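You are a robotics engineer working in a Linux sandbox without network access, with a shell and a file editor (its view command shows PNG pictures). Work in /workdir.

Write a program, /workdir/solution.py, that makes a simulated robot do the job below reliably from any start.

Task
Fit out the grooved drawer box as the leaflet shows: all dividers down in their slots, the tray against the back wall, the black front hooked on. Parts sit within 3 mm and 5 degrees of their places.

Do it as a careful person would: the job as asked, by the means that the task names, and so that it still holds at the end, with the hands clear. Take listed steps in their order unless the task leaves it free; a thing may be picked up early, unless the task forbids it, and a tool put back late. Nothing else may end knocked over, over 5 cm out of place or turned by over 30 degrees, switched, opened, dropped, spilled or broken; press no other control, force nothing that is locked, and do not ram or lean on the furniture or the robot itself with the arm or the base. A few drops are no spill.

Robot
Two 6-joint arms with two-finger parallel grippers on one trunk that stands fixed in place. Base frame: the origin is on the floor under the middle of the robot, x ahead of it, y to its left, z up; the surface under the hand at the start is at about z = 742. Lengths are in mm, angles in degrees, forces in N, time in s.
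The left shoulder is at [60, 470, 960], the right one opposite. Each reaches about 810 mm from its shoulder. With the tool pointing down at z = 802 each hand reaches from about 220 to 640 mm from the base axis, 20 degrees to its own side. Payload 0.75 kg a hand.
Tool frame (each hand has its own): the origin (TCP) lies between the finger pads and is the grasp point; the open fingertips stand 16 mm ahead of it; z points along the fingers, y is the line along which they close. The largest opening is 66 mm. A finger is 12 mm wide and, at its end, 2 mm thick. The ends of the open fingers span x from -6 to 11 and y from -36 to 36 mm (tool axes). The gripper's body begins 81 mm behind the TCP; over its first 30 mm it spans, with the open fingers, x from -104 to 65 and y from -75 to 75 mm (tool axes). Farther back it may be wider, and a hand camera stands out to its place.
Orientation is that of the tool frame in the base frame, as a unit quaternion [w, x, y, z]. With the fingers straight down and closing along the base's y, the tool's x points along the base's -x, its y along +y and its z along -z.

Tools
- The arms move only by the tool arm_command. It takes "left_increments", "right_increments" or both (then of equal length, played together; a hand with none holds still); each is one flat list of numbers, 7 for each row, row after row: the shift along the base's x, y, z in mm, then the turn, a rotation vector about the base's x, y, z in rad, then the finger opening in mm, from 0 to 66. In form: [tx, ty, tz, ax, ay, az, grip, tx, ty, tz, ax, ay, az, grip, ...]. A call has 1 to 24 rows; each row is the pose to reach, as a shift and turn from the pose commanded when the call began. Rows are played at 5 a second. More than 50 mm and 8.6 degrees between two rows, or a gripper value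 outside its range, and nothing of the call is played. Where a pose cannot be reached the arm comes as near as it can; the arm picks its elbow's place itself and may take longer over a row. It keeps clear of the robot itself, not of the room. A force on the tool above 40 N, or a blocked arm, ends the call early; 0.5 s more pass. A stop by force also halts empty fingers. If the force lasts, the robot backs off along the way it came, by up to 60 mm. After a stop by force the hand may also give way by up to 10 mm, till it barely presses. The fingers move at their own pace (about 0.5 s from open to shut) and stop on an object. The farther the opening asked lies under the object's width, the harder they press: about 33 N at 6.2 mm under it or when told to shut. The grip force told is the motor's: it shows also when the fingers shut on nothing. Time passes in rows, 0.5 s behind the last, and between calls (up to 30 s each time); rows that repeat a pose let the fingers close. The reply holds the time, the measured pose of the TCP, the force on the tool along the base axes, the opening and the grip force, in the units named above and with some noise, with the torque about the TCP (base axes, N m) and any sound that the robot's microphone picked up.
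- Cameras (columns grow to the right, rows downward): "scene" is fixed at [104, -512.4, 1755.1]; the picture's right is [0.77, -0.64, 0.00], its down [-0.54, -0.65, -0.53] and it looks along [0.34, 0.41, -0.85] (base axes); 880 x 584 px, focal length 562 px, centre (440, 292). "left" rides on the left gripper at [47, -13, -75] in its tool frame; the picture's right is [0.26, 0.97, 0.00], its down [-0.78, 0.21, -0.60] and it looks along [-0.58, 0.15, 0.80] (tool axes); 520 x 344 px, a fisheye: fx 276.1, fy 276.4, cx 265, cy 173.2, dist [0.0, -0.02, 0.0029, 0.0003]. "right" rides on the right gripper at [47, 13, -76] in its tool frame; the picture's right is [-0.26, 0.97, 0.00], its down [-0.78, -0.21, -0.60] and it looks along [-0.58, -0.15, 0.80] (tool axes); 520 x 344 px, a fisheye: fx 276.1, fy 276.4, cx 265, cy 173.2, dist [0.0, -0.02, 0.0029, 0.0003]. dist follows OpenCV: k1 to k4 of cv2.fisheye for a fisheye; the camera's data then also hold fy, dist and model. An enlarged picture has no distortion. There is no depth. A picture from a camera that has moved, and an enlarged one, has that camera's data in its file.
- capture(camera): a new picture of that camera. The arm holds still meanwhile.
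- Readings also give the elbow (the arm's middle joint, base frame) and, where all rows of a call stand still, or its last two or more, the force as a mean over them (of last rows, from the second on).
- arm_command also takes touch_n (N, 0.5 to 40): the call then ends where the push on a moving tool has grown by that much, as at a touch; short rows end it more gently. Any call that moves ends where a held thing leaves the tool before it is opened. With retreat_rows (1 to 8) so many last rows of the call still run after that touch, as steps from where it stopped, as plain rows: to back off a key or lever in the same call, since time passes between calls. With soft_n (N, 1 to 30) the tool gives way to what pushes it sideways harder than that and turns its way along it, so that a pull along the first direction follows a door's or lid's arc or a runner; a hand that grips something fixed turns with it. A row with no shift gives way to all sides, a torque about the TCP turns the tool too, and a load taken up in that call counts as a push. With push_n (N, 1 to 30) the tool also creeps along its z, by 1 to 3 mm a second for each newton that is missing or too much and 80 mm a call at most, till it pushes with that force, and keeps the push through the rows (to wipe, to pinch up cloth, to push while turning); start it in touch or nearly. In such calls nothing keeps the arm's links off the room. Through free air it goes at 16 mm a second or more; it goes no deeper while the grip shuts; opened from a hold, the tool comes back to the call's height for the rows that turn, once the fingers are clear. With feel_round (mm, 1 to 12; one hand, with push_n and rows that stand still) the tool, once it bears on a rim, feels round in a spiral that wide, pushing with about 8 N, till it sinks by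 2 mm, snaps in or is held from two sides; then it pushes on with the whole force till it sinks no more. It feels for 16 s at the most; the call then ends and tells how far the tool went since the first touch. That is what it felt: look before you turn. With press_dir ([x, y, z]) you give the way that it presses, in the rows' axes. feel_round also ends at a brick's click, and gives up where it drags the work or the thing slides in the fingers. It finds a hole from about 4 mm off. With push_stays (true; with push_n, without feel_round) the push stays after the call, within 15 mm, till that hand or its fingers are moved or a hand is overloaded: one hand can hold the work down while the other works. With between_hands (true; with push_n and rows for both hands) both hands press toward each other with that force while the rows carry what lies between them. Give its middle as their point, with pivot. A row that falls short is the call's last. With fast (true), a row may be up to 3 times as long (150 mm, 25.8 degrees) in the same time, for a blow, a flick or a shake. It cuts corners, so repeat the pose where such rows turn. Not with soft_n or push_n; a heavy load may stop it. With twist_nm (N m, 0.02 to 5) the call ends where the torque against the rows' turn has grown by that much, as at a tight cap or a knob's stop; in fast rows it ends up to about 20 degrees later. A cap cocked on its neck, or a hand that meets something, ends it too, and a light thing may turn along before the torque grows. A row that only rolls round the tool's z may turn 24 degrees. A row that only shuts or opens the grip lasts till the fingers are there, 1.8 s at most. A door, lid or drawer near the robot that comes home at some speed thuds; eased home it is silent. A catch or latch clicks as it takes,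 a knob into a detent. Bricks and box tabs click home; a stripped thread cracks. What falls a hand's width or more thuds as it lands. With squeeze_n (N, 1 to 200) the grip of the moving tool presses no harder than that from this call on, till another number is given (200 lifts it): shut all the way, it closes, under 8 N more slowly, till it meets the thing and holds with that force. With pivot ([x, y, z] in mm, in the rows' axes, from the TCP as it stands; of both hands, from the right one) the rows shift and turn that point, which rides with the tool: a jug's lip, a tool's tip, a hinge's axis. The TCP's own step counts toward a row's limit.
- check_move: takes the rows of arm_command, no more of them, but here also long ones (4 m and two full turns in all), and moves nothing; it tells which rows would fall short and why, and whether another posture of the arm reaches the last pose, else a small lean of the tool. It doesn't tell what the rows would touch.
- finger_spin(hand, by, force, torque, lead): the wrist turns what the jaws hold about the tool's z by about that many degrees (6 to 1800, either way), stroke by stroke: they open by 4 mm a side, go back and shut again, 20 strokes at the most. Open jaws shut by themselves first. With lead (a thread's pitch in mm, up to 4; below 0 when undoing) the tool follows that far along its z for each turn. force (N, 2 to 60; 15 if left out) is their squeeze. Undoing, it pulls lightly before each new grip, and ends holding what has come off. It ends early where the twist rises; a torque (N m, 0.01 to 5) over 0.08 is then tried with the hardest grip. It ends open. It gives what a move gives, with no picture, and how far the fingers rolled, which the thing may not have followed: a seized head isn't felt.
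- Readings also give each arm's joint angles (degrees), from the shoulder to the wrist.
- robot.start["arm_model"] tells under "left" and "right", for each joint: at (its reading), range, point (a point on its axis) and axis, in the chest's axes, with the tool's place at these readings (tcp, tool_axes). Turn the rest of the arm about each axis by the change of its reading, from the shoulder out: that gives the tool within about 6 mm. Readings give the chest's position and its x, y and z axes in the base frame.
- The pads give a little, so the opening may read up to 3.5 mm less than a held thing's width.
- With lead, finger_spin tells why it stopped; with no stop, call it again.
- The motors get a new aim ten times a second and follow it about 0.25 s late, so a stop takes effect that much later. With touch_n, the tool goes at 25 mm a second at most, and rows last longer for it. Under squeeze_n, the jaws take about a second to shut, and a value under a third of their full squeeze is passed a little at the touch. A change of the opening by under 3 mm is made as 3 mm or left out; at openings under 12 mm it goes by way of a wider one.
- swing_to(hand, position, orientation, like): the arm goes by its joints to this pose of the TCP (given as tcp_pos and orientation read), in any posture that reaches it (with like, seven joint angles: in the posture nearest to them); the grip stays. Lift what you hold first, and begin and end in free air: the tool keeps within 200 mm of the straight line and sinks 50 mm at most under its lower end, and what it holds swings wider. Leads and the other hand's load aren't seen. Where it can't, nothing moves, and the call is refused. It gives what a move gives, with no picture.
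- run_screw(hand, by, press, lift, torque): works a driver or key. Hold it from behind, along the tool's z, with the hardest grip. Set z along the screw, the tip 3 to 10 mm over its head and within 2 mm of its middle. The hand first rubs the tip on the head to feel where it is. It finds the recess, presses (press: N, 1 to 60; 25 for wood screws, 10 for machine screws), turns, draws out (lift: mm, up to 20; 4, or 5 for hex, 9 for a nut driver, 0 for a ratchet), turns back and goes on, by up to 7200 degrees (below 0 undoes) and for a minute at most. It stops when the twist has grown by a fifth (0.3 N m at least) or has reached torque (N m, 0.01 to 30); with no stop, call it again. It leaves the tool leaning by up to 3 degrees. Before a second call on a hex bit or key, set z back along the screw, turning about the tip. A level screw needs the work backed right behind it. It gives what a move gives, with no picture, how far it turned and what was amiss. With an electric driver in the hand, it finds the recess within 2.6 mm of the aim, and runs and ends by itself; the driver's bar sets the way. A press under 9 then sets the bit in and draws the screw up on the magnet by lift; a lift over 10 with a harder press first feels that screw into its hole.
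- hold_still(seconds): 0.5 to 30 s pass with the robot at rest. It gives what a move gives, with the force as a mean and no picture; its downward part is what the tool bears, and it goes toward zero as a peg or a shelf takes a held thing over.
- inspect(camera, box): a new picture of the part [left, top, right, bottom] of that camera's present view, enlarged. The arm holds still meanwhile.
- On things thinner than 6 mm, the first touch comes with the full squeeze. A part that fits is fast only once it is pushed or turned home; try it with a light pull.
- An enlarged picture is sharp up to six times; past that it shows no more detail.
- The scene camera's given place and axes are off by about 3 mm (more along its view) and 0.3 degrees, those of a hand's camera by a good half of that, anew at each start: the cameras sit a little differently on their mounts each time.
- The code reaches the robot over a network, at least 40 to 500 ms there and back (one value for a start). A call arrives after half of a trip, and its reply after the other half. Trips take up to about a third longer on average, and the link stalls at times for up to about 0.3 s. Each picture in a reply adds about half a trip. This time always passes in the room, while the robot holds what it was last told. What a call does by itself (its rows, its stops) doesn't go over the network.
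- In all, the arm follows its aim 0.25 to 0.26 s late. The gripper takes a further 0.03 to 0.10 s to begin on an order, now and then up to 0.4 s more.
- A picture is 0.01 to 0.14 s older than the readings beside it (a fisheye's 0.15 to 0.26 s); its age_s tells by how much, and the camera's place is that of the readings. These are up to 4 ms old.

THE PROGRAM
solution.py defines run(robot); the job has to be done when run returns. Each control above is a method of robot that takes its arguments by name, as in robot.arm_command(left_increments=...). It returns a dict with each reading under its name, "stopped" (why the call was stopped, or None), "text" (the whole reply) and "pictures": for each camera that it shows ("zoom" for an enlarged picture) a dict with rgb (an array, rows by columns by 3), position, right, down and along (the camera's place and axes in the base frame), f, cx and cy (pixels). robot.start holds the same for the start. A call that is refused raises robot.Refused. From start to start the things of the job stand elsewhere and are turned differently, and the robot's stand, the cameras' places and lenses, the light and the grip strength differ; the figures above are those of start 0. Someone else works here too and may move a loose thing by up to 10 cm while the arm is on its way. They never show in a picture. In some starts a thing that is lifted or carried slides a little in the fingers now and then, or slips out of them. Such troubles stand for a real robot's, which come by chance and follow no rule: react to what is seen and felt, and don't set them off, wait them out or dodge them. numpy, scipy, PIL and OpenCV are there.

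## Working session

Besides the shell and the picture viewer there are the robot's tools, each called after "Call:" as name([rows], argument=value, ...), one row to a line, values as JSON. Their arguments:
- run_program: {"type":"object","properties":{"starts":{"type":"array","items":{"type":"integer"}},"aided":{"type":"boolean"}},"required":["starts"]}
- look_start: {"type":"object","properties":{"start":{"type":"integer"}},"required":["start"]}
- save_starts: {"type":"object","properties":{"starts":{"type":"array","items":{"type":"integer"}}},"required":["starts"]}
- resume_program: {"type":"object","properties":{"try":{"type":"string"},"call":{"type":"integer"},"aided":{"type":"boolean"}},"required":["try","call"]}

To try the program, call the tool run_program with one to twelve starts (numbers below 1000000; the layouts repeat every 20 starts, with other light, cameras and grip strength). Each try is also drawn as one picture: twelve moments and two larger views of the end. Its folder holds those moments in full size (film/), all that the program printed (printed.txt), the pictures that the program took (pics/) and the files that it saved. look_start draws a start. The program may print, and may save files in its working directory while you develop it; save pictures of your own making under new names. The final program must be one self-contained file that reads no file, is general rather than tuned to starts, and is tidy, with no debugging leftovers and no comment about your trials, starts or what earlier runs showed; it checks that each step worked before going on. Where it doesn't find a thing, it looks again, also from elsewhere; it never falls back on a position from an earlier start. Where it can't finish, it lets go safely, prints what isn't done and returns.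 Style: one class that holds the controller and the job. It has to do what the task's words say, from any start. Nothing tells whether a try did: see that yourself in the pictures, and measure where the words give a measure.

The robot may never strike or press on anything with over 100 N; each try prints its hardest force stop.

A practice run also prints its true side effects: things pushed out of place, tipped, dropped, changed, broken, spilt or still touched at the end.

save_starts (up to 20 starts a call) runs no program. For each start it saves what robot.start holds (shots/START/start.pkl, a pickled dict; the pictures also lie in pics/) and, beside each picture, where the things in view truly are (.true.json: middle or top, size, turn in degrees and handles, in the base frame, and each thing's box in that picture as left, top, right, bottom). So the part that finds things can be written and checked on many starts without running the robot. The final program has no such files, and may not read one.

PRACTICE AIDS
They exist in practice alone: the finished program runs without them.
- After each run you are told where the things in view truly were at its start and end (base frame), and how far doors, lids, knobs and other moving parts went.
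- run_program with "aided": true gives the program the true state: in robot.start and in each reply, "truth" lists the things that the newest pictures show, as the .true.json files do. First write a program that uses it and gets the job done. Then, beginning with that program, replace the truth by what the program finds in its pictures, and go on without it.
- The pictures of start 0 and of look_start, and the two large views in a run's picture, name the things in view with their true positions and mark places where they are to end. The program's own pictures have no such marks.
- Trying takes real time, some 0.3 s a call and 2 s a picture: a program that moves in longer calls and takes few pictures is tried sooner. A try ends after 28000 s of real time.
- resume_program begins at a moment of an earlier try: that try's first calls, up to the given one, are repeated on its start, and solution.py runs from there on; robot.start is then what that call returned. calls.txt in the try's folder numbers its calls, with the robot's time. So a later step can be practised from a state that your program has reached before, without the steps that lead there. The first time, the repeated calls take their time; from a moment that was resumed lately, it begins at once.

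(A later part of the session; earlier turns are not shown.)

```bash
cd /workdir/work; cat src/6_look.py
```

```text
    # ------------------------------------------------------------ looking

    def photograph(self, camera, points):
        """An enlarged view of these points, or None where the camera does not face them."""
        lens = self.lenses[camera]
        M, J = self.locate(camera)
        size = np.array(lens["rgb"].shape[1::-1])
        u = lens_pixels(lens, carry(inverse(M), points))
        margin = 5 + 2 * lens["f"] * np.sqrt(np.trace(J[3:] @ self.cov @ J[3:].T) / 3)
        middle, half = (u.max(0) + u.min(0)) / 2, np.maximum(np.ptp(u, axis=0) / 2 + margin, size / 12)
        low, high = np.clip(middle - half, 0, size), np.clip(middle + half, 0, size)
        if (high - low).min() < 25:
            return None
        hand = camera.split()[0]
        picture = self.robot.inspect(camera=hand, box=[int(v) for v in (*low, *high)])["pictures"]["zoom"]
        return make_view(camera, picture, M)

    def screens(self, camera, without=()):
        """The blocks that may hide something from a camera."""
        return np.concatenate([self.solids(self.things(without), 0.3)] + [
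            self.arm_solids(hand, grow=4, lens=not camera.startswith(hand)) for hand in HANDS])

    def sees(self, camera, eye, points, screens):
        """Which points a camera at this pose has in its frame and not behind these blocks."""
        free = in_frame(self.lenses[camera], carry(inverse(eye), points))
        for some in np.array_split(np.nonzero(free)[0], 1 + free.sum() // 1000):
            free[some] = ~hidden(eye[:3, 3], points[some], screens)
        return free

    def shown(self, view, points, sought=()):
        """Which of a fine grid of points the view shows, free of the arms and of known things."""
        coarse = points[::3, ::3]
        screens = self.screens(view.camera, sought)
        screens[:, :, 4] += 4
        free = (self.sees(view.camera, view.pose, coarse.reshape(-1, 3), screens).reshape(coarse.shape[:2])
                & in_picture(view, pixels(view, coarse), 2))
        return free.repeat(3, 0).repeat(3, 1)[:points.shape[0], :points.shape[1]]

    def visible(self, camera, eye, name, moved=np.eye(4), screens=None):
        """The edge samples of a thing that a camera at this pose would see, were it so moved."""
        members = self.members(name)
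        edges = np.concatenate([carry_edges(self.where(part), self.frames[part].shape.edges)
                                for part in members])
        edges = edges[in_frame(self.lenses[camera], carry(inverse(eye) @ moved, edges[:, :3]))]
        unmoved = carry(inverse(moved), eye[None, :3, 3])[0]
        edges = edges[~hidden(unmoved, edges[:, :3], self.solids(members, -0.15))]
        screens = self.screens(camera, members) if screens is None else screens
        edges = edges[~hidden(eye[:3, 3], carry(moved, edges[:, :3]), screens)]
        across = 0.4 * edge_slopes(unmoved, edges, 0)[:, :3]
        behind = edges[:, :3] + 9 * unit(edges[:, :3] - unmoved)
        crease = np.logical_and(*(hidden(unmoved, behind + side * across, self.solids(members))
                                  for side in (1, -1)))
        edges[crease, 6] *= 0.4
        return edges

    def relation(self, view, name):
        """A thing's pose, and the twist about it that each unknown gives it against the camera."""
        (view.pose, K), (M, J) = self.locate(view.camera), self.locate(name)
        return M, adjoint(shift(*-M[:3, 3])) @ (J - K)

    def sights(self, views, name, moved=np.eye(4)):
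        """The views that would show enough of a thing so moved, each with the edges that it shows."""
        found = []
        for view in views:
            view.pose = self.where(view.camera)
            edges = self.visible(view.camera, view.pose, name, moved)
            edges = edges[in_picture(view, pixels(view, carry(moved, edges[:, :3])), 3)]
            if len(edges) >= 4:
                found.append((view, edges))
        return found if sum(len(edges) for _, edges in found) >= 10 else []

    def match(self, views, name, suspect=None, doubt=None):
        """Where these views show a thing, with some more doubt on a frame; None if too little shows."""
        sights = self.sights(views, name)
        if not sights:
            return None
        M, G = self.relation(sights[0][0], name)
        prior = G @ self.cov @ G.T
        if suspect:
            H = G[:, self.frames[suspect].at]
            prior += H @ self.about_grip(suspect, doubt) @ H.T
        twist = rough_fit(sights, M[:3, 3], prior, self.rng)
        sights = self.sights(views, name, motion(twist, M[:3, 3]))
        return fine_fit(sights, M[:3, 3], prior, twist) if sights else None

    def accept(self, name, found):
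        view = found.views[0]
        M, G = self.relation(view, name)
        seen = inverse(view.pose) @ motion(found.twist, M[:3, 3]) @ M
        for _ in range(3):
            link = self.cov @ G.T
            self.correct(link @ np.linalg.solve(G @ link, difference(view.pose @ seen, M)))
            M, G = self.relation(view, name)
        trust = np.clip((found.score - POOR_FIT) / (SURE_FIT - POOR_FIT), 0.1, 1) ** 3
        for view, information in zip(found.views, trust * np.array(found.information)):
            G = self.relation(view, name)[1]
            link = self.cov @ G.T
            self.cov -= link @ np.linalg.solve(np.eye(6) + information @ G @ link, information) @ link.T
        self.cov = (self.cov + self.cov.T) / 2
        if name in PARTS:
            self.confine(name)
        if self.is_doubtful(name):
            self.weigh_side(found.views, name)

    def weigh_side(self, views, name):
        """Gathers evidence on which way round a nearly symmetric thing stands."""
        M, frame = self.where(name), self.frames[name]
        for sign, moved in (1, np.eye(4)), (-1, M @ HALF_TURN @ inverse(M)):
            for view, edges in self.sights(views, name, moved):
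                frame.side += sign * (edge_offsets(view, carry_edges(moved, edges), 1.2)[1] - 0.4).sum()
        if frame.side < 0:
            self.turn_round(name)

    def fit(self, views, name, in_place=False):
        """Takes in what views show of a thing; gives the fit's score, or 0 if it is hidden.

        A poor fit is tried again, on the thought that the thing has moved or that the arm is misread.
        """
        found = self.match(views, name)
        if found is None:
            return 0
        parent, camera, suspects = self.frames[name].parent, views[0].camera, []
        if parent in HANDS or found.score < SURE_FIT and not in_place:
            suspects.append((name, ALONG if parent in HOLDERS else SLID if parent else MOVED, 0.06))
        if parent is None and found.score < SURE_FIT and camera != "scene":
            suspects.append((camera.split()[0] + " joints", JOINT_ERRORS / 2, 0.12))
        best, blame = found.score, None
        for suspect, doubt, margin in suspects:
            other = self.match(views, name, suspect, doubt)
            if other and other.count > 0.7 * found.count:
                worth = other.score - 0.01 * other.surprise - margin
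                if worth > max(best, POOR_FIT):
                    best, blame = worth, (other, suspect, doubt)
        if blame:
            found = blame[0]
            self.loosen(*blame[1:])
        if found.score > POOR_FIT:
            self.accept(name, found)
        return found.score

    def look(self, cameras, names):
        """Looks at things with these cameras; gives each thing's best score."""
        return self.study([self.photograph(camera, self.outline(names)) for camera in cameras], names)

    def look_closely(self, cameras, names):
        """The same, with pictures of just the ends of the last thing, where they show."""
        M, views = self.where(names[-1]), []
        for camera in cameras:
            seen = carry(inverse(M), self.visible(camera, self.where(camera), names[-1])[:, :3])
            regions = [region for region in end_regions(self.frames[names[-1]].shape)
                       if ((seen[:, 0] > region[0, 0]) & (seen[:, 0] < region[-1, 0])).sum() >= 5]
            if regions and camera == "scene":
                regions = [np.concatenate(regions)]
            views += [self.photograph(camera, carry(M, region)) for region in regions]
        return self.study(views, names)

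    def study(self, views, names):
        """Fits the first thing camera by camera, which places them, and the others in all views at once."""
        self.rest()
        views, best = list(filter(None, views)), 0
        for camera in "scene", "left camera", "right camera":
            some = [view for view in views if view.camera == camera]
            best = max(best, self.fit(some, names[0], in_place=best > SURE_FIT + 0.1))
        return {names[0]: best, **{name: self.fit(views, name) for name in names[1:]}}

    def is_doubtful(self, name):
        frame = self.frames[name]
        return frame.shape.sided and frame.side < 25 and not self.holds_parts(name)

    def holds_parts(self, name):
        return any(frame.parent == name for frame in self.frames.values())

    def outlooks(self, hand, target, distances=(330, 420)):
        """Tool poses, within reach and clear of everything, from which the camera faces a point."""
        mount = inverse(self.frames[hand + " camera"].local)
        tools = np.array([
            shift(*target) @ turn(2, around * DEG) @ turn(1, (180 - lean) * DEG) @ shift(z=-distance)
            @ turn(2, roll * DEG) @ turn(0, -14 * DEG) @ mount
            for around, lean, distance, roll in product(
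                range(0, 360, 30), (12, 26, 38, 50), distances, range(0, 360, 60))])
        q = joints(hand, tools)
        near = np.linalg.norm(wrist_of(tools) - SHOULDER[hand], axis=1) < 585
        tools = tools[near & (q > LOWEST + 0.1).all(1) & (q < HIGHEST - 0.1).all(1)]
        tools = tools[self.rng.permutation(len(tools))[:150]]
        return tools[self.clearance(hand, tools, self.obstacles(hand), 66) > 50] if len(tools) else tools

    def watch(self, hand, name, elsewhere=False):
        """Moves an empty hand to where its camera, with the scene's, tells best how a part sits.

        A held part is to be seen both where it is and down in its seat.
        """
        self.jaws(hand, 66)
        camera, M, host = hand + " camera", self.where(name), PARTS[name].host
        ends = carry(M, PARTS[name].shape.tips) - M[:3, 3]
        lever = np.concatenate([adjoint(shift(*-end))[:3] for end in ends])
        loose = np.linalg.inv(spread(3, 3, 3, 2, 2, 2))
        mount, scene, other = self.frames[camera].local, self.where("scene"), other_hand(hand)
        moves = [(1.0, np.eye(4))]
        if self.held(other) == name:
            moves.append((0.5, self.where(host) @ PARTS[name].seat @ inverse(M)))
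        stages = [(weight, [(thing, moved if thing == name else np.eye(4), np.concatenate([
            self.solids(self.things([thing, name]), 0.3),
            self.arm_solids(other, moved @ self.where(other), 6)])) for thing in (name, host)])
            for weight, moved in moves]

        def information(source, eye, tool, things):
            own = self.arm_solids(hand, tool, 8, lens=source == "scene")
            total = np.zeros((6, 6))
            for thing, moved, screens in things:
                edges = self.visible(source, eye, thing, moved, np.concatenate([screens, own]))
                slopes = edge_slopes(carry(inverse(moved), eye[None, :3, 3])[0], edges, M[:3, 3])
                total += np.linalg.inv((slopes.T * edges[:, 6] * 4) @ slopes + 0.1 * loose)
            return np.linalg.inv(total)

        here, ranked = self.where(hand), []
        earlier = information(camera, here @ mount, here, stages[0][1]) if elsewhere else 0
        tools = list(self.outlooks(hand, M[:3, 3])[:50])
        if not elsewhere and self.clearance(hand, here[None], self.obstacles(hand))[0] > 35:
            tools.append(here)
        for tool in tools:
            away = np.abs(joints(hand, tool) - joints(hand, here)).max()
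            facing = abs(unit((tool @ mount - M)[:3, 3]) @ M[:3, 1])
            cost = 0.1 * away + 0.2 * (away > 0) + 3 * max(0, 1 - facing / 0.35)
            for weight, things in stages:
                known = (loose + information(camera, tool @ mount, tool, things)
                         + 0.6 * information("scene", scene, tool, things) + (weight == 1) * earlier)
                cost += weight * np.log(np.trace(lever @ np.linalg.solve(known, lever.T)))
            if not elsewhere or away > 0.3:
                ranked.append((cost, tool))
        for _, tool in sorted(ranked, key=lambda option: option[0])[:8]:
            if tool is here or self.route(hand, tool)[0] < 10 and self.travel(hand, tool, make_way=False):
                return

    def spot(self, view, name, area, least):
        """Searches what a view shows of some points on the table for a standing thing."""
        low, high = area[:, :2].min(0) - 10, area[:, :2].max(0) + 10
        before = self.where(name)
        sought = self.assembly(name)
        view.pose = self.where(view.camera)
        points, rgb = plan_view(view, TABLE, low - 100, high + 100, 6.0)
        free = self.shown(view, points, sought)
        if free.sum() < 300:
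            return False
        view.table = np.median(tones(rgb)[free], 0)
        pieces = [(self.frames[part].shape, inverse(before) @ self.where(part))
                  for part in self.members(name)]
        others = self.solids(self.things(sought))
        for score, M in sightings(view, pieces, MAT if name == "box" else TABLE, low, high,
                                  lambda points: self.shown(view, points, sought)):
            if M[:2, 0] @ before[:2, 0] < 0:
                M = M @ HALF_TURN
            if (score > 0.8 and gap(M[:3, 3] + [[0, 0, 15]], others)[0] > 22
                    and self.confirm(view.camera, name, M, before[2, 3] < 0, least)):
                return True
        self.add(name, None, before, STANDING)
        return False

    def confirm(self, camera, name, M, either_way, least):
        """Takes a close look at a sighting and keeps it if its score is at least so high."""
        self.add(name, None, M, STANDING)
        view = self.photograph(camera, self.outline([name]))
        fits = []
        for place in (M, M @ HALF_TURN)[:1 + (either_way and name in HOLDERS)] if view else ():
            self.add(name, None, place, STANDING)
            found = self.match([view], name)
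            if found and found.score > least and found.count >= 25:
                fits.append((found, place))
        if fits:
            found, place = max(fits, key=lambda fit: fit[0].score)
            self.add(name, None, place, STANDING)
            self.accept(name, found)
        return bool(fits)

    def scout(self, hands, points, need):
        """Takes an empty hand to where its camera shows most of what is needed; gives that camera."""
        options = []
        for hand in (hand for hand in hands if not self.held(hand)):
            self.jaws(hand, 66)
            camera, things = hand + " camera", self.solids(self.things(), 10)
            for target in points[self.rng.choice(len(points), 3, p=need / need.sum())]:
                tools = self.outlooks(hand, target, (430, 520))
                for tool in tools[tools[:, 2, 3] > 1040][:20]:
                    eye = tool @ self.frames[camera].local
                    free = self.sees(camera, eye, points, np.concatenate(
                        [things, self.arm_solids(hand, tool, 12, lens=False)]))
                    way = unit(eye[:3, 3] - points)
                    options.append((free * need @ (way[:, 2] * (way @ eye[:3, 2])) ** 2, hand, tool))
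        for _, hand, tool in sorted(options, key=lambda option: -option[0])[:8]:
            if self.route(hand, tool)[0] < 10 and self.travel(hand, tool):
                return hand + " camera"
        return "scene"

    def calibrate(self, hand):
        """Learns how far an arm's readings are off, by looking at the box from two places."""
        points, good = self.outline(["box"]), 0
        for _ in range(6):
            view = self.photograph(self.scout([hand], points, np.ones(len(points))), points)
            self.rest()
            if view and self.fit([view], "box", in_place=True) > SURE_FIT:
                good += 1
            else:
                self.look(["scene"], ["box"])
            if good == 2:
                return

    def find(self, *names):
        """Searches for standing things with the scene camera, then with the hands' cameras
        wherever few pictures have reached; first of all near the place where one stood."""
        missing, seen = list(names), np.zeros(len(SEARCH_GRID))
        last = self.where(names[0])[:3, 3]
        for attempt in range(14):
            near = (np.abs(SEARCH_GRID - last).max(1) < 130) | (last[2] < 0) | (attempt > 4)
            points = SEARCH_GRID[near]
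            camera = self.scout(HANDS, points, 0.3 ** seen[near]) if attempt % 5 else "scene"
            sought = [part for name in missing for part in self.assembly(name)]
            screens = self.screens(camera, sought)
            screens[:, :, 4] += 12
            free = self.sees(camera, self.where(camera), points, screens)
            seen[near] += free
            view = self.photograph(camera, points[free]) if free.sum() > 10 else None
            missing = [name for name in missing
                       if not (view and self.spot(view, name, points[free], 0.66 - 0.013 * attempt))]
            if not missing:
                return
        raise RuntimeError(f"the {missing[0]} was not found")

    def resting_poses(self, name, last, scatter, count=4000):
        """Random poses in which a part that fell from a pose could have come to rest."""
        form, rng = PARTS[name].shape, self.rng
        floor = cv2.dilate(relief(self.solids(self.things([name]))), np.ones((3, 3)))
        middle = shift(z=form.height / 2)
        points = carry(inverse(middle), form.edges[::1 + len(form.edges) // 150, :3])
        spots = (last @ middle)[:2, 3] + rng.normal(0, scatter, (count, 2)) * rng.random((count, 1))
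        heading = turn(2, np.arctan2(last[1, 0], last[0, 0])
                       + rng.normal(0, scatter / 130, count) * rng.random(count))
        heading[:, :2, 3] = spots
        roll = turn(0, np.where(rng.random(count) < 0.6, rng.integers(-1, 2, count) * np.pi / 2,
                                rng.uniform(-2, 2, count)))
        pitch, height = np.zeros(count), np.full(count, np.inf)
        for step in 0, 15, 15, 10, 7, 5, 3, 2, 1:
            trial = pitch + rng.normal(0, step * DEG, count)
            at = carry(heading @ turn(1, trial) @ roll, points)
            z = (floor[cells_of(at)] - at[..., 2]).max(1)
            pitch, height = np.where(z < height, trial, pitch), np.minimum(z, height)
        heading[:, 2, 3] = height
        return heading @ turn(1, pitch) @ roll @ inverse(middle)

    def seek(self, name):
        """Finds a part that may have fallen: where it was taken from, in its seat, or lying about."""
        plan, frame, last = PARTS[name], self.frames[name], self.where(name)
        form = plan.shape
        upside_down = shift(z=form.height) @ turn(0, np.pi)
        for attempt in range(4):
            self.add(name, None, NOT_FOUND, STANDING)
            poses = self.resting_poses(name, last, 35 + 25 * attempt)
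            area = carry(poses[:60], corners(form.solids[:1])).reshape(-1, 3)
            cameras = {"scene", *(self.scout([hand], area, np.ones(len(area))) for hand in HANDS)}
            views = list(filter(None, [self.photograph(camera, area) for camera in sorted(cameras)]))
            for thing in "box", *(holder for holder in HOLDERS if self.members(holder)):
                self.study(views, [thing])
            others = self.solids(self.things([name]))
            guesses = [(*frame.origin, ALONG if frame.origin[0] else STANDING, 0.05),
                       (plan.host, plan.seat, TOUCHED + PLAY, 0.05),
                       ("box", inverse(self.where("box")) @ last, FALLEN, 0)]
            for some in np.array_split(poses, 5):
                local = inverse(self.where("box")) @ likeliest(views, form, some, self.rng)
                guesses += [("box", local, FALLEN, 0), ("box", local @ upside_down, FALLEN, 0)]
            fits = []
            for parent, local, doubt, bonus in guesses:
                self.add(name, parent, local, doubt)
                found, M = self.match(views, name), self.where(name)
                if found and found.score + bonus > SURE_FIT:
                    edges = carry(motion(found.twist, M[:3, 3]) @ M, form.edges[:, :3])
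                    if bonus or np.mean(gap(edges, others) < 1) < 0.4:
                        fits.append(((found.score + bonus - 0.4) * found.count ** 0.3,
                                     found, parent, local, doubt, bonus))
            if fits:
                _, found, parent, local, doubt, bonus = max(fits, key=lambda fit: fit[0])
                self.add(name, parent, local, doubt)
                frame.side, self.fallen = 0.0, None if bonus else name
                self.accept(name, found)
                return
        raise RuntimeError(f"the {name} fell and was not found again")

    def find_leaflet(self):
        """Finds the foot of the standing leaflet and counts it among the fixtures."""
        x, y = self.where("box")[:2, 3]
        low, high = (220, y - 450), (900, y + 450)
        view = self.photograph("scene", np.array(list(product(*zip(low, high), [TABLE]))))
        points, rgb = plan_view(view, TABLE, low, high, 4.0)
        free, tone = self.shown(view, points), tones(rgb)
        light, red, yellow = np.moveaxis(tone - np.median(tone[free & (points[..., 0] < 650)], 0), -1, 0)
        paper = points[largest(free & (light > 0.15) & (red < -0.08) & (yellow < -0.11)
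                               & (points[..., 0] > x + 100))]
        foot = shift(self.outline(["box"])[:, 0].max() + 30, y, TABLE)
        width = -300, 300
        if len(paper) > 300:
            lines = []
            for yaw in np.arange(-20, 21) * DEG:
                local = carry(turn(2, -yaw), paper)
                first = np.percentile(local[:, 0], 0.3)
                lines.append((local[local[:, 0] < first + 10, 1], turn(2, yaw) @ shift(first - 3, 0, TABLE)))
            along, foot = max(lines, key=lambda line: len(line[0]))
            width = min(along.min(), along.max() - 430), max(along.max(), along.min() + 430)
        self.fixtures = np.concatenate([self.fixtures, blocks(
            cuboids([[0, 200, *width, 0, 130], [45, 200, *width, 130, 270]]), foot)])
```

```bash
cd /workdir/work; cat src/7a_plan.py
```

```text
    # ------------------------------------------------------------ planning

    def whim(self):
        """A random addition to a cost, so that a grip that has just failed is not chosen over and over."""
        return self.misses * self.rng.random()

    def options(self, name, hand, ignored=()):
        """The grips, with their costs, that serve both where a part is and in its seat.

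        A grip is the tool's pose in the frame of the part, which may first be turned round.
        Where there is little room beside its holder, the hand comes slanted. A fallen part that
        the box is to make way for can come into any grip, by a handover.
        """
        form, holder = PARTS[name].shape, self.frames[name].parent
        hold, around, found = form.holds, self.surroundings([name, *ignored]), []
        tools, spot, lean = grips(hold.spots, hold.side, form.height - hold.depth, range(-50, 51, 10))
        usual = (spot / hold.easy) ** 2 + (lean / (30 * DEG)) ** 2 + crowding(seat_room(name, tools))
        slants = hold.slants if holder in HOLDERS else hold.slants[:1]
        pinch = shift(0, hold.side, form.height - hold.depth / 2)
        tilts = pinch @ turn(0, slants * DEG) @ inverse(pinch)
        for turned in [False] if form.sided else [False, True]:
            M = self.where(name) @ turn(2, np.pi * turned)
            if holder == hand:
                tools = (inverse(M) @ self.where(hand))[None]
                costs = crowding(seat_room(name, tools) + 3)[None] + 2 * turned
            elif holder is None and name == self.fallen:
                costs = usual[None]
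            elif holder not in HANDS:
                at = M @ tilts[:, None] @ tools
                costs = (usual + np.abs(slants)[:, None] / 8
                         + np.maximum(workable(hand, at), workable(hand, shift(z=50) @ at)))
                some = np.isfinite(costs)
                costs[some] += crowding(gap(carry(at[some], hand_points(hold.opening)), around).min(1))
            else:
                break
            found += [Record(cost=cost, grip=tool, slanted=tilt @ tool, start=M @ tilt @ tool,
                             turned=turned, hand=hand)
                      for cost, tilt, tool in zip(costs.min(0), tilts[costs.argmin(0)], tools)
                      if np.isfinite(cost)]
        return found

    def fitting_cost(self, name, hand, tools):
        """The cost of these grips on a part for putting it into the box where that stands."""
        at = self.where("box") @ seat_in_box(name) @ tools
        room = gap(carry(at, hand_points(40)), self.surroundings([name, *self.assembly()])).min(1)
        above = shift(z=PARTS[name].shape.entry + 15) @ at
        return np.maximum(workable(hand, at), workable(hand, above)) + crowding(room - 6)

    def seat_costs(self, name, boxes):
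        """For each pose of the box, the least cost of fitting a part, and the better hand."""
        costs = np.full((2, len(boxes)), np.inf)
        for k, hand in enumerate(HANDS):
            options = self.options(name, hand, self.assembly())
            if options:
                wrists = wrist_of(seat_in_box(name) @ np.array([option.grip for option in options]))
                level = np.float32(carry(boxes, wrists) - SHOULDER[hand])
                rise = level[..., 2] + PARTS[name].shape.entry + 15
                reach = np.hypot(np.hypot(level[..., 0], level[..., 1]), np.maximum(rise, -level[..., 2]))
                cost = stretch_cost(reach + 4) + [option.cost for option in options]
                if self.frames[name].parent not in ("box", "tray", *HANDS):
                    tips = np.array([option.start @ FINGERTIP for option in options])[:, :3, 3]
                    local = np.float32(carry(np.linalg.inv(boxes), tips))
                    outside = np.linalg.norm(np.maximum(np.abs(local[..., :2]) - (172, 122), 0), axis=-1)
                    below = BOX.height - local[..., 2]
                    cost += ((np.maximum(90 - outside, 0) / 12) ** 2 if name == self.fallen else
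                             np.where(below > 0, crowding(outside - 0.5 * below - 18), 0))
                costs[k] = cost.min(1)
        return costs.min(0), HANDS[costs.min(1).argmin()]

    def choose(self, name):
        """The best hand and grip for a part, with the box where it is; None if there is none."""
        seat, found = self.where("box") @ seat_in_box(name), []
        for hand in HANDS:
            options = self.options(name, hand)
            tools = np.array([option.grip for option in options]).reshape(-1, 4, 4)
            for option, cost in zip(options, self.fitting_cost(name, hand, tools)):
                roll = (joints(hand, seat @ option.grip) - joints(hand, option.start))[5]
                option.cost += cost + 0.1 * roll ** 2 + self.whim()
            found += options
        best = min(found, key=lambda option: option.cost, default=None)
        return best if best and np.isfinite(best.cost) else None

    def onward_cost(self, name, hand, tools):
        """The cost of fitting a part with these grips, or else of the further handover that they need."""
        form = PARTS[name].shape
        turns = [tools] if form.sided else [tools, HALF_TURN @ tools]
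        direct = np.min([crowding(seat_room(name, some)) + self.fitting_cost(name, hand, some)
                         for some in turns], 0)
        off_top = np.linalg.norm((tools @ FINGERTIP)[:, :3, 3] - form.height * UP, axis=1)
        return np.minimum(direct, 8 - np.minimum(off_top, 50) / 25)

    def any_grip(self, name, slide=(0.0, 0.0, 0.0)):
        """The best hand and pinch of whatever kind for a part as it lies, or after a slide; or None."""
        M, form = shift(*slide) @ self.where(name), PARTS[name].shape
        around, found = self.surroundings([name]), []
        for pinch, hand in product(pinches(form, (0, -25, 25)), HANDS):
            at, way = M @ pinch.grips, M[:3, :3] @ pinch.way
            costs = (pinch.costs + 3 * (1 - way[2])
                     + np.maximum(workable(hand, at), workable(hand, shift(*45 * way) @ at)))
            some = np.nonzero(np.isfinite(costs))[0] if way[2] > 0.2 else []
            if len(some):
                room = np.min([gap(carry(shift(*back * way) @ at[some], hand_points(opening)), around).min(1)
                               for back, opening in ((3, pinch.thickness + 6), (3, pinch.opening),
                                                     (20, pinch.opening), (40, pinch.opening))], 0)
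                onward = self.onward_cost(name, hand, pinch.true[some])
                costs = costs[some] + crowding(room + 1) + 0.5 * onward
                found += [Record(cost=cost + self.whim(), hand=hand, hold=pinch, grip=pinch.grips[k],
                                 true=pinch.true[k]) for k, cost in zip(some, costs) if np.isfinite(cost)]
        return min(found, key=lambda option: option.cost, default=None)

    def free_slides(self, name):
        """The level shifts that nothing blocks for a lying part, first those after which it is best taken."""
        M, around, found = self.where(name), self.surroundings([name]), []
        points = carry(shift(z=3) @ M, PARTS[name].shape.edges[:, :3])
        least = np.minimum(gap(points, around), 0) - 2
        for way in turn(2, np.arctan2(M[1, 0], M[0, 0]) + np.arange(8) * np.pi / 4)[:, :3, 0]:
            for length in 20, 30, 40, 55, 75, 100:
                room = gap(points + length * way, around)
                if (room < least).any() or points[:, 0].mean() + length * way[0] < 280:
                    break
                option = self.any_grip(name, length * way)
                cost = option.cost if option else 30 - 0.4 * room.mean()
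                found.append((cost + length / 30 + self.whim(), length * way))
                if option and length > 30:
                    break
        return [slide for _, slide in sorted(found, key=lambda option: option[0])]

    def bearing(self, name):
        """A hand, the pose in which its shut fingers bear on a lying part, and the slide that frees that."""
        M, form, around = self.where(name), PARTS[name].shape, self.surroundings([name])
        roll = np.arctan2(M[2, 1], M[2, 2])
        top = 0.5 / max(abs(np.sin(roll)) / form.holds.thickness, abs(np.cos(roll)) / form.height)
        tools, spot, lean = grips(form.holds.spots, 0, top, range(-40, 41, 20))
        tools = M @ shift(z=form.height / 2) @ turn(0, -roll) @ tools
        for slide in self.free_slides(name):
            ends = [shift(z=3) @ tools, shift(*slide + 3 * UP) @ tools]
            room = np.min([gap(carry(at, hand_points(0)), around).min(1) for at in ends], 0)
            costs = [np.max([workable(hand, at) for at in ends], 0) + crowding(room)
                     + (spot / 25) ** 2 + (lean / (30 * DEG)) ** 2 for hand in HANDS]
            side, k = np.unravel_index(np.argmin(costs), np.shape(costs))
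            if np.isfinite(costs[side][k]):
                return HANDS[side], inverse(M) @ tools[k], slide
        raise RuntimeError(f"no hand can get at the {name} where it lies")

    def meeting(self, name, giver):
        """A pose in the air for a held part, and the pinch with which the other hand takes it there."""
        taker, form = other_hand(giver), PARTS[name].shape
        held = inverse(self.frames[name].local)
        fingers = finger_solids(released(self.arms[giver].opening))
        taken = np.concatenate([blocks(solids, held) for solids in (GRIPPER, LENS, fingers)])
        poses = np.array([shift(x, y, 990) @ turn(2, yaw * DEG) @ turn(0, roll * DEG) @ turn(1, pitch * DEG)
                          @ shift(z=-form.height / 2) for x, y, yaw, roll, pitch in product(
                              (330, 400), (-60, 60), range(0, 360, 30), range(0, 360, 45), (-40, 0, 40))])
        giving = workable(giver, poses @ held) + 2 * (1 + (poses @ held)[:, 2, 2]) ** 2
        poses, giving, options, found = poses[np.isfinite(giving)], giving[np.isfinite(giving)], [], []
        for pinch in pinches(form):
            room = gap(carry(pinch.grips, hand_points(pinch.opening)), taken).min(1)
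            costs = pinch.costs + crowding(room / 2) + self.onward_cost(name, taker, pinch.grips)
            options += [(cost + self.whim(), pinch, grip) for cost, grip in zip(costs, pinch.grips)]
        for cost, pinch, grip in sorted(options, key=lambda option: option[0])[:40]:
            at, before = poses @ grip, poses @ shift(*95 * pinch.way) @ grip
            costs = (cost + giving + 2 * (1 + at[:, 2, 2]) ** 2
                     + np.maximum(workable(taker, at), workable(taker, before)))
            found += [(costs[k], poses[k], pinch, grip)
                      for k in np.argsort(costs)[:8] if np.isfinite(costs[k])]
        for _, M, pinch, grip in sorted(found, key=lambda option: option[0]):
            if (self.clearance(giver, (M @ held)[None], self.surroundings([name]))[0] > 25
                    and self.clearance(taker, (M @ grip)[None], np.concatenate([
                        self.surroundings([name]), self.arm_solids(giver, M @ held)]), pinch.opening)[0] > 5):
                return M, pinch, grip
        raise RuntimeError(f"the {name} cannot be passed to the other hand")

    def floor_room(self, boxes, outline):
        """For each pose of the box, the gap from an outline on it to what else is on the table."""
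        free = np.uint8(relief(self.surroundings(self.assembly())) == TABLE)
        distance = 2 * (cv2.distanceTransform(free, cv2.DIST_L2, 5)
                        - cv2.distanceTransform(1 - free, cv2.DIST_L2, 5))
        return np.concatenate([distance[cells_of(carry(some, outline))].min(1)
                               for some in np.array_split(boxes, 20)])

    def box_route(self, names, must_move=False):
        """Poses along which to slide the box for the coming parts; none if it stands well."""
        size = 25, 33, 72
        cells = np.indices(size).reshape(3, -1).T
        start = np.ravel_multi_index((12, 16, 0), size)
        M = self.where("box")
        boxes = turn(2, np.arctan2(M[1, 0], M[0, 0]) + cells[:, 2] * 5 * DEG)
        boxes[:, :3, 3] = np.c_[M[:2, 3] + (cells[:, :2] - (12, 16)) * 12.0, np.full(len(cells), MAT)]
        outline = carry(inverse(M), self.outline(self.assembly()))[:, :2]
        room = self.floor_room(boxes, ring(*zip(outline.min(0), outline.max(0))))
        room = np.minimum(room, boxes[:, 0, 3] - self.nearest)
        free = room >= min(4, room[start])
        toll = 1 + (np.maximum(22 - room, 0) / 8) ** 2
        ways = []
        for step in list(product((-1, 0, 1), repeat=3))[14:]:
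            to = np.ravel_multi_index((cells + step).T, size, mode=("clip", "clip", "wrap"))
            at = np.nonzero(free & free[to])[0]
            ways.append((0.05 * np.linalg.norm(step) * (toll[at] + toll[to[at]]) / 2, at, to[at]))
        weight, at, to = map(np.concatenate, zip(*ways))
        graph = coo_matrix((weight, (at, to)), shape=(len(cells),) * 2)
        effort, previous = dijkstra(graph, directed=False, indices=start, return_predecessors=True)
        ends = np.nonzero(np.isfinite(effort) & (cells[:, 2] % 2 == 0) & (cells[:, :2].sum(1) % 2 == 0))[0]
        total = effort[ends] + WORTH_A_MOVE * (ends != start) + 0.2 * toll[ends]
        total[must_move & (effort[ends] < 0.2)] = np.inf
        weight, first = 1.0, None
        for name in names:
            cost, hand = self.seat_costs(name, boxes[ends])
            if name == "front":
                cost += crowding(self.floor_room(boxes[ends], ring((-215, -172), (-135, 135))) / 2)
            weight = 0.1 if first not in (None, hand) else weight
            total += weight * np.minimum(cost, 7) if first else cost
            first, weight = first or hand, min(weight, 0.6)
        if not np.isfinite(total.min()):
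            raise RuntimeError(f"the box has no place where the {names[0]} can be put in")
        path = [ends[total.argmin()]]
        while path[-1] != start:
            path.append(previous[path[-1]])
        path = boxes[path[::-1]]
        smooth = [between(b, between(a, c, 0.5), 0.5) for a, b, c in zip(path, path[1:], path[2:])]
        return [path[0], *smooth, path[-1]] if len(path) > 1 else []

    def wall_grips(self, hand, path):
        """Pinches on the box's walls, with how many poses of a path each can follow and its cost."""
        tools, lean = [], []
        for quarter in range(4):
            spots, side = (range(-135, 136, 45), -116) if quarter % 2 == 0 else (range(-80, 81, 40), -166)
            some = grips(spots, side, 65, (-40, -20, 0, 20, 40))
            tools.extend(turn(2, quarter * np.pi / 2) @ some[0])
            lean.extend(some[2])
        points = hand_points(BOX.holds.opening)
        inside = self.solids(self.assembly())
        shut = hand_points(16)
        around = self.surroundings(self.assembly())
        found = []
        for tool, angle in zip(tools, lean):
            along = np.array(path) @ tool
            cost = workable(hand, along)
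            cost[1:][np.abs(np.diff(joints(hand, along)[:, 5])) > 1] = np.inf
            if (np.isfinite(cost[1] + workable(hand, shift(z=35) @ along[0]))
                    and gap(carry(along[0], points), inside).min() > 5
                    and gap(carry(along[0], shut), inside).min() > 0):
                cost[gap(carry(along, points), around).min(1) < 10] = np.inf
                count = np.argmin(np.r_[np.isfinite(cost), False])
                if count > 1:
                    total = 0.5 * cost[:count].max() + (angle / (35 * DEG)) ** 2 + self.whim()
                    found.append(Record(grip=tool, count=count, hand=hand, cost=total))
        return found

    def drag_grips(self, path):
        """The pinches, one for each hand if that can be, that take the box farthest along a path."""
        left, right = ([] if self.held(hand) else self.wall_grips(hand, path) for hand in HANDS)
        pairs = []
        for a, b in product(left, right):
            apart = np.linalg.norm((a.grip - b.grip)[:2, 3])
            if apart > 150:
                count = min(a.count, b.count)
                cost = a.cost + b.cost + 250 / apart + 2 * (count < len(path)) - 0.5 * count
                pairs.append((cost, count, a, b))
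        for _, count, a, b in sorted(pairs, key=lambda pair: pair[0])[:200]:
            if all(self.clearance("left", (M @ a.grip)[None], self.arm_solids("right", M @ b.grip))[0] > 35
                   for M in (path[0], path[count // 2], path[count - 1])):
                return count, [a, b]
        if not left + right:
            raise RuntimeError("no hand can take hold of the box")
        best = min(left + right, key=lambda one: one.cost - 0.5 * min(one.count, 6))
        return min(best.count, 6), [best]
```

```bash
cd /workdir/work; cat src/7b_job.py src/8_end.py
```

```text
    # ------------------------------------------------------------ taking hold

    def has_stayed(self, name, before, limit):
        change = difference(self.where(name), before)
        return np.linalg.norm(change[:3]) < limit and np.linalg.norm(change[3:]) < limit / 150

    def approach(self, hand, name, grip, way, make_way=True):
        """Brings the open hand before a grip and looks; tells whether the thing is where it was."""
        before, names = self.where(name), self.supports(name)
        self.jaws(hand, 66)
        back = shift(*95 * (before[:3, :3] @ way - UP)) @ before @ grip
        if not self.travel(hand, raised(hand, back, 95, 594), make_way):
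            self.misses += 1
            return False
        if self.look(["scene", hand + " camera"], names)[names[0]] < POOR_FIT:
            if self.frames[names[0]].parent is None:
                self.find(names[0])
            return False
        return self.has_stayed(name, before, 15)

    def take(self, hand, name, grip, hold):
        """Brings the fingers astride a wall and shuts them; tells whether they hold it."""
        before = self.where(name)
        way = before[:3, :3] @ hold.way
        lift = shift(*(hold.depth + 12) * way)
        self.jaws(hand, hold.opening)
        self.glide(hand, lift @ before @ grip, 15)
        self.look([hand + " camera"], self.supports(name))
        if self.has_stayed(name, before, 10):
            goal = self.where(name) @ grip
            self.settle(hand, lift @ goal, 2.0)
            self.glide(hand, goal, 6, learn=False)
            if abs(difference(self.where(hand), goal)[:3] @ way) < 7:
                self.settle(hand, goal, 1.2, tries=2)
            if (abs(difference(self.where(hand), goal)[:3] @ way) < 4
                    and -3.5 < self.jaws(hand, 0) - hold.thickness < 3):
                return True
            self.misses += 1
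        self.withdraw(hand, hold.opening, 45 * way)
        return False

    def grasp(self, hand, name, grip, hold, true=None):
        """Takes hold of a part, which goes with the hand from then on and comes to lie true in it."""
        if not (self.approach(hand, name, grip, hold.way) and self.take(hand, name, grip, hold)):
            return False
        frame, true = self.frames[name], grip if true is None else true
        if frame.parent not in HANDS and not self.fallen:
            frame.origin = frame.parent, frame.local
        off = (inverse(self.where(name) @ grip) @ self.where(hand))[:3, 3] * [1, 0, 1]
        self.add(name, hand, inverse(true @ shift(*off)), np.zeros((6, 6)))
        self.loosen(name, GRIPPED * (4 if self.fallen else 1))
        return True

    def withdraw(self, hand, opening, way):
        self.jaws(hand, opening)
        self.glide(hand, shift(*way) @ self.where(hand), 10, learn=False)

    def drag(self, path):
        """Slides the box along as much of a path as one hold on its walls allows."""
        count, pinches = self.drag_grips(path)
        hands = [pinch.hand for pinch in pinches]
        if not all(self.approach(pinch.hand, "box", pinch.grip, UP, pinch is pinches[0])
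                   for pinch in pinches):
            return
        if all(self.take(pinch.hand, "box", pinch.grip, BOX.holds) for pinch in pinches):
            grip = {hand: inverse(self.where("box")) @ self.where(hand) for hand in hands}
            path = [self.where("box"), *path[1:count]]
            poses = np.array([between(a, b, share) for a, b in zip(path, path[1:]) for share in (0.5, 1)])
            self.follow({hand: self.aim(hand, shift(z=-1) @ poses @ grip[hand]) for hand in hands},
                        learn=False)
            M = between(*[self.where(hand) @ inverse(grip[hand]) for hand in (hands[0], hands[-1])], 0.5)
            self.add("box", None, shift(*M[:2, 3], MAT) @ turn(2, np.arctan2(M[1, 0], M[0, 0])), STANDING)
        holding = [hand for hand in hands if self.arms[hand].grip == 0]
        for hand in holding:
            self.jaws(hand, BOX.holds.opening)
        for hand in holding:
            self.withdraw(hand, BOX.holds.opening, 60 * UP)
        self.jaws(hands[0], 66)
        if self.look(["scene", hands[0] + " camera"], ["box"])["box"] < POOR_FIT:
            self.find("box")

    def shift_box(self, name):
        """Slides the box till this part, and the next ones if possible, can be put in."""
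        coming = [name] + [part for part in PARTS if part != name and part not in self.done]
        for attempt in range(7):
            reachable = self.choose(name) is not None
            path = self.box_route(coming, must_move=not reachable)
            if not path or reachable and attempt > 2:
                return
            self.drag(path)

    def nudge(self, name):
        """Bears on a lying part with the shut fingers and slides it into the open."""
        hand, grip, slide = self.bearing(name)
        if not self.approach(hand, name, grip, self.where(name)[2, :3]):
            return
        start = self.where(name) @ grip
        self.jaws(hand, 0)
        self.glide(hand, shift(z=20) @ start, 15)
        self.settle(hand, shift(z=20) @ start, 2.0)
        steps = [*np.linspace(16 * UP, -BEAR * UP, 6), *np.linspace(0, slide, 16) - BEAR * UP]
        self.follow({hand: self.aim(hand, np.array([shift(*step) @ start for step in steps]))}, learn=False)
        self.withdraw(hand, 0, 60 * UP)
        self.jaws(hand, 66)
        self.add(name, None, shift(*slide) @ self.where(name), FALLEN)

    def make_room(self, name):
        """Frees a fallen part that no hand can get at: slides the box away from it, or else the part."""
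        before = self.where("box")
        middle = carry(self.frames[name].local, PARTS[name].shape.edges[:, :3]).mean(0)
        if abs(middle[0]) > 172 or abs(middle[1]) > 122:
            self.attach(name, None)
            self.shift_box(name)
            self.attach(name, "box")
        if self.has_stayed("box", before, 10):
            self.nudge(name)
        self.seek(name)

    def pick(self, name):
        """Readies the box for a part, takes hold of that and lifts it; gives the hand, or None."""
        in_seat = self.frames[name].parent == PARTS[name].host
        if not (self.fallen or in_seat and self.choose(name)):
            self.shift_box(name)
        option = self.choose(name)
        if option:
            if option.turned:
                self.turn_round(name)
            taken = self.grasp(option.hand, name, option.slanted, PARTS[name].shape.holds, option.grip)
        elif self.fallen:
            option = self.any_grip(name)
            if not option:
                return self.make_room(name)
            taken = self.grasp(option.hand, name, option.grip, option.hold, option.true)
        if not option or not taken:
            return None
        if self.fallen or np.abs(self.ends(name)[:, :2]).max() > 25:
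            self.glide(option.hand, shift(z=60) @ self.where(option.hand))
        return option.hand

    def hand_over(self, name, giver):
        """Passes a held part to the other hand; gives the hand that holds it afterwards."""
        taker = other_hand(giver)
        self.travel(giver, self.meeting(name, giver)[0] @ inverse(self.frames[name].local))
        self.oversee(name, giver)
        M, pinch, grip = self.meeting(name, giver)
        self.travel(giver, M @ inverse(self.frames[name].local))
        if not self.grasp(taker, name, grip, pinch):
            return giver
        self.withdraw(giver, released(self.arms[giver].opening), -70 * self.where(giver)[:3, 2])
        return taker

    def regrip(self, name, hand):
        """Passes a held part from hand to hand, or slides the box, till the part can be put in."""
        for _ in range(6):
            option = self.choose(name)
            if option:
                if option.turned:
                    self.turn_round(name)
                return hand
            if self.options(name, hand) and not self.fallen:
                self.park(hand)
                self.shift_box(name)
            else:
                hand = self.hand_over(name, hand)
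        raise RuntimeError(f"the {name} cannot be held so that it goes in")

    # ------------------------------------------------------------ fitting

    def offsets(self, name, points):
        """How far points of a part are from their seats: along, across and above."""
        plan = PARTS[name]
        return carry(inverse(self.where(plan.host) @ plan.seat) @ self.where(name), points) - points

    def ends(self, name):
        return self.offsets(name, PARTS[name].shape.tips)

    def levers(self, name, points):
        """How much each unknown adds to these offsets."""
        (M, J), K = self.locate(name), self.locate(PARTS[name].host)[1]
        return np.concatenate([(adjoint(inverse(M @ shift(*point))) @ (J - K))[:3] for point in points])

    def confine(self, name):
        """A part that is well down in its slots is off by no more than their play."""
        form, off = PARTS[name].shape, self.ends(name)
        top = off[:, 2].max()
        if top > form.snug or np.abs(off[:, :2]).max() > 8:
            return
        points = np.array([*form.tips, min(form.entry - top, form.height) * UP])
        G, bound = self.levers(name, points), np.zeros(9, bool)
        for _ in range(3):
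            off = self.offsets(name, points)
            excess = (off - np.clip(off, *SLOT_LIMITS)).ravel()
            bound |= excess != 0
            link = self.cov @ G[bound].T
            self.correct(-link @ np.linalg.solve(G[bound] @ link + 0.01 * np.eye(bound.sum()), excess[bound]))
        for row, play in zip(G, np.tile(SLOT_LIMITS[1], 3)):
            link = self.cov @ row
            self.cov -= np.outer(link, link) * max(row @ link - (0.7 * play) ** 2, 0) / (row @ link) ** 2

    def is_seated(self, name):
        off = self.ends(name)
        at_back_wall = name != "tray" or off[:, 1].min() > -1.3
        return off[:, 2].max() < 2 and np.linalg.norm(off.mean(0)) < 2.4 and at_back_wall

    def blur(self, name):
        """How unsure the offsets of a part's tips are."""
        G = self.levers(name, PARTS[name].shape.tips)
        return np.sqrt(np.diag(G @ self.cov @ G.T).max())

    def observe(self, name, hand, touched=False):
        """Looks closely at a part and at what it goes into, and tells whether both were made out.

        A touch may have shifted either.
        """
        names = [*self.supports(PARTS[name].host), name]
        cameras = [other_hand(hand) + " camera", "scene"]
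        self.loosen(name, TOUCHED if touched else CARRIED)
        for host in names[:-1] if touched else ():
            self.loosen(host, NUDGED)
        scores = self.look_closely(cameras, names)
        if scores["box"] < SURE_FIT or scores[name] < POOR_FIT:
            scores = self.look(cameras, names)
        if scores["box"] < POOR_FIT:
            self.find("box")
        return min(scores["box"], scores[name]) > POOR_FIT

    def oversee(self, name, hand, elsewhere=False):
        """Has the free hand take up a good viewpoint and look; tries others if the part is not made out."""
        for attempt in range(3):
            self.watch(other_hand(hand), name, elsewhere or attempt > 0)
            self.look([other_hand(hand) + " camera"], ["box", name])
            if self.observe(name, hand):
                return True
        return False

    def carrying(self, name, height, aside=(0.0, 0.0)):
        """The tool's pose that puts a held part so far above and beside its seat."""
        plan = PARTS[name]
        return self.where(plan.host) @ plan.seat @ shift(*aside, height) @ inverse(self.frames[name].local)

    def hover(self, name, hand, aside):
        """Brings a held part level and close over the rim, by sight."""
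        rim = PARTS[name].shape.entry
        for attempt in range(6):
            off = self.ends(name) - [*aside, rim]
            low = off[:, 2].min()
            if low > 2 and np.abs(off[:, :2]).max() < 2.5 + attempt / 2 and off[:, 2].max() < 14:
                return
            if low < 2:
                self.glide(hand, shift(z=11 - low) @ self.where(hand), 5)
            self.glide(hand, self.carrying(name, rim + 10, aside))
            self.observe(name, hand, touched=low < 2)

    def pass_level(self, name, hand, level, aside):
        """Runs up to a height till the readings show the part true over its slots, then goes on down."""
        def path(heights):
            return {hand: self.aim(hand, np.array([self.carrying(name, level + h, aside) for h in heights]))}

        for attempt in range(10):
            self.arms[hand].onward = None
            if not self.follow(path([9, 12, 12, 9, 6.5, 4]), pause=False):
                return
            miss = np.abs(self.ends(name)[:, :2] - aside).max(0)
            if (miss < np.multiply((0.4, 0.8), 1 + attempt / 8)).all():
                break
        self.follow(path([1.5, -1, -3.5, -6, -8]), learn=False)

    def lower(self, name, hand, aside):
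        """Takes a held part down to its seat, step by step.

        An end that lags rubs or rests on something: the part is then levelled, led a little farther
        from that end's wall, and run up to that height again.
        """
        rim, lean, setbacks, before = PARTS[name].shape.entry, 0.0, 0, np.inf
        while setbacks < 8:
            heights = self.ends(name)[:, 2]
            top, lag = heights.max(), heights[1] - heights[0]
            if top < min(2 + 0.5 * setbacks, 3.5):
                return True
            if top < min(rim - 3, before - 2) and abs(lag) < 3.5:
                step = 7 if top > rim - 7 else 16
                self.glide(hand, self.carrying(name, top - step if top > step + 3 else -2, (lean, aside)),
                           3, learn=False)
            else:
                if top < rim + 2:
                    setbacks += 1
                    lean = (np.clip(lean - 0.4 * np.sign(lag), -1.2, 1.2) if abs(lag) > 2
                            else (0, 0, 0.5, -0.5)[setbacks % 4])
                    self.glide(hand, self.carrying(name, top + 2, (lean, aside)), 3, learn=False)
                    if top > rim - 6 or setbacks % 2 == 0:
                        self.oversee(name, hand, elsewhere=True)
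                        top = self.ends(name)[:, 2].max()
                        self.glide(hand, self.carrying(name, top, (lean, aside)), 3, learn=False)
                elif np.isfinite(before):
                    setbacks += 1
                if top > rim - 6:
                    top = rim
                    self.hover(name, hand, (lean, aside))
                self.pass_level(name, hand, top, (lean, aside))
            before = top
            self.observe(name, hand, touched=True)
            if self.blur(name) > 1.4:
                self.oversee(name, hand, elsewhere=True)
        return False

    def insert(self, name, hand):
        """Carries a part over its seat, unless it is there, puts it in and lets go."""
        plan = PARTS[name]
        form = plan.shape
        aside = -5.0 if name == "tray" else 0.0
        if np.abs(self.ends(name)[:, :2]).max() > 25 or self.ends(name)[:, 2].max() > form.entry + 40:
            self.travel(hand, self.carrying(name, form.entry + 30, (0, -12 if name == "front" else aside)))
        if not self.oversee(name, hand):
            raise RuntimeError(f"the {name} cannot be made out in the hand")
        if self.ends(name)[:, 2].min() > form.entry:
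            self.hover(name, hand, (0, aside))
            if self.blur(name) > 0.7:
                self.oversee(name, hand, elsewhere=True)
        if not self.lower(name, hand, aside) and self.ends(name)[:, 2].max() > form.entry - 8:
            return
        if name == "tray":
            self.glide(hand, self.carrying(name, 0, (0, 3)), 3, learn=False)
            self.observe(name, hand, touched=True)
        self.attach(name, plan.host)
        self.withdraw(hand, form.holds.thickness + LET_GO, 70 * UP)
        if not (self.observe(name, hand, touched=True) and self.is_seated(name)):
            self.oversee(name, hand, elsewhere=True)

    def place(self, name):
        """Fetches a part and fits it, till it is seen to sit in its place."""
        self.misses, self.fallen = 0, None
        for attempt in range(12):
            try:
                hand = self.frames[name].parent
                if hand not in HANDS:
                    if self.misses and attempt % 2 == 0:
                        self.seek(name)
                    hand = self.pick(name)
                if hand:
                    self.insert(name, self.regrip(name, hand))
            except InterruptedError as slip:
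                print(f"The {name} slipped out of the fingers.")
                self.withdraw(*slip.args, PARTS[name].shape.holds.thickness + LET_GO, 70 * UP)
                self.seek(name)
            if self.frames[name].parent == PARTS[name].host and self.is_seated(name):
                self.done.append(name)
                return
        raise RuntimeError(f"the {name} did not go in")

    # ------------------------------------------------------------ the job

    def survey(self):
        for hand in HANDS:
            self.park(hand)
        self.find("box")
        for hand in HANDS:
            self.calibrate(hand)
            self.park(hand)
        self.find("divider rack", "front holder", "tray", "small holder")
        self.find_leaflet()
        self.nearest = self.where("box")[0, 3] - MAT_ROOM

    def review(self):
        """Looks once more at the parts that can still be reached, and refits any that has shifted."""
        for name in "tray", "front":
            self.oversee(name, "right")
            if not self.is_seated(name):
                self.done.remove(name)
                self.place(name)

    def put_back(self, hand):
        """Sets a held part down where it came from, or else on whatever is below it, and lets go."""
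        name = self.held(hand)
        frame = self.frames[name]
        home = self.where(frame.origin[0]) @ frame.origin[1] @ inverse(frame.local)
        if not (np.isfinite(workable(hand, home)) and self.travel(hand, shift(z=45) @ home)):
            points = carry(self.where(name), frame.shape.edges[:, :3])
            floor = relief(self.surroundings([name]))[cells_of(points)]
            home = shift(z=(floor - points[:, 2]).max()) @ self.where(hand)
        self.glide(hand, home, 4, learn=False)
        self.attach(name, None)
        self.withdraw(hand, released(self.arms[hand].opening), 70 * UP)

    def work(self):
        try:
            self.survey()
            for name in PARTS:
                self.place(name)
            self.review()
        except (RuntimeError, ValueError, self.robot.Refused) as trouble:
            print(f"Stopped: {trouble}.")
        for hand in filter(self.held, HANDS):
            with suppress(InterruptedError, self.robot.Refused):
                self.put_back(hand)
        for hand in HANDS:
            with suppress(InterruptedError, self.robot.Refused):
                self.park(hand)
        missing = [name for name in PARTS if name not in self.done]
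        print("Not fitted: " + ", ".join(missing) if missing else "All parts are fitted.")


def run(robot):
    DrawerFitter(robot).work()
```

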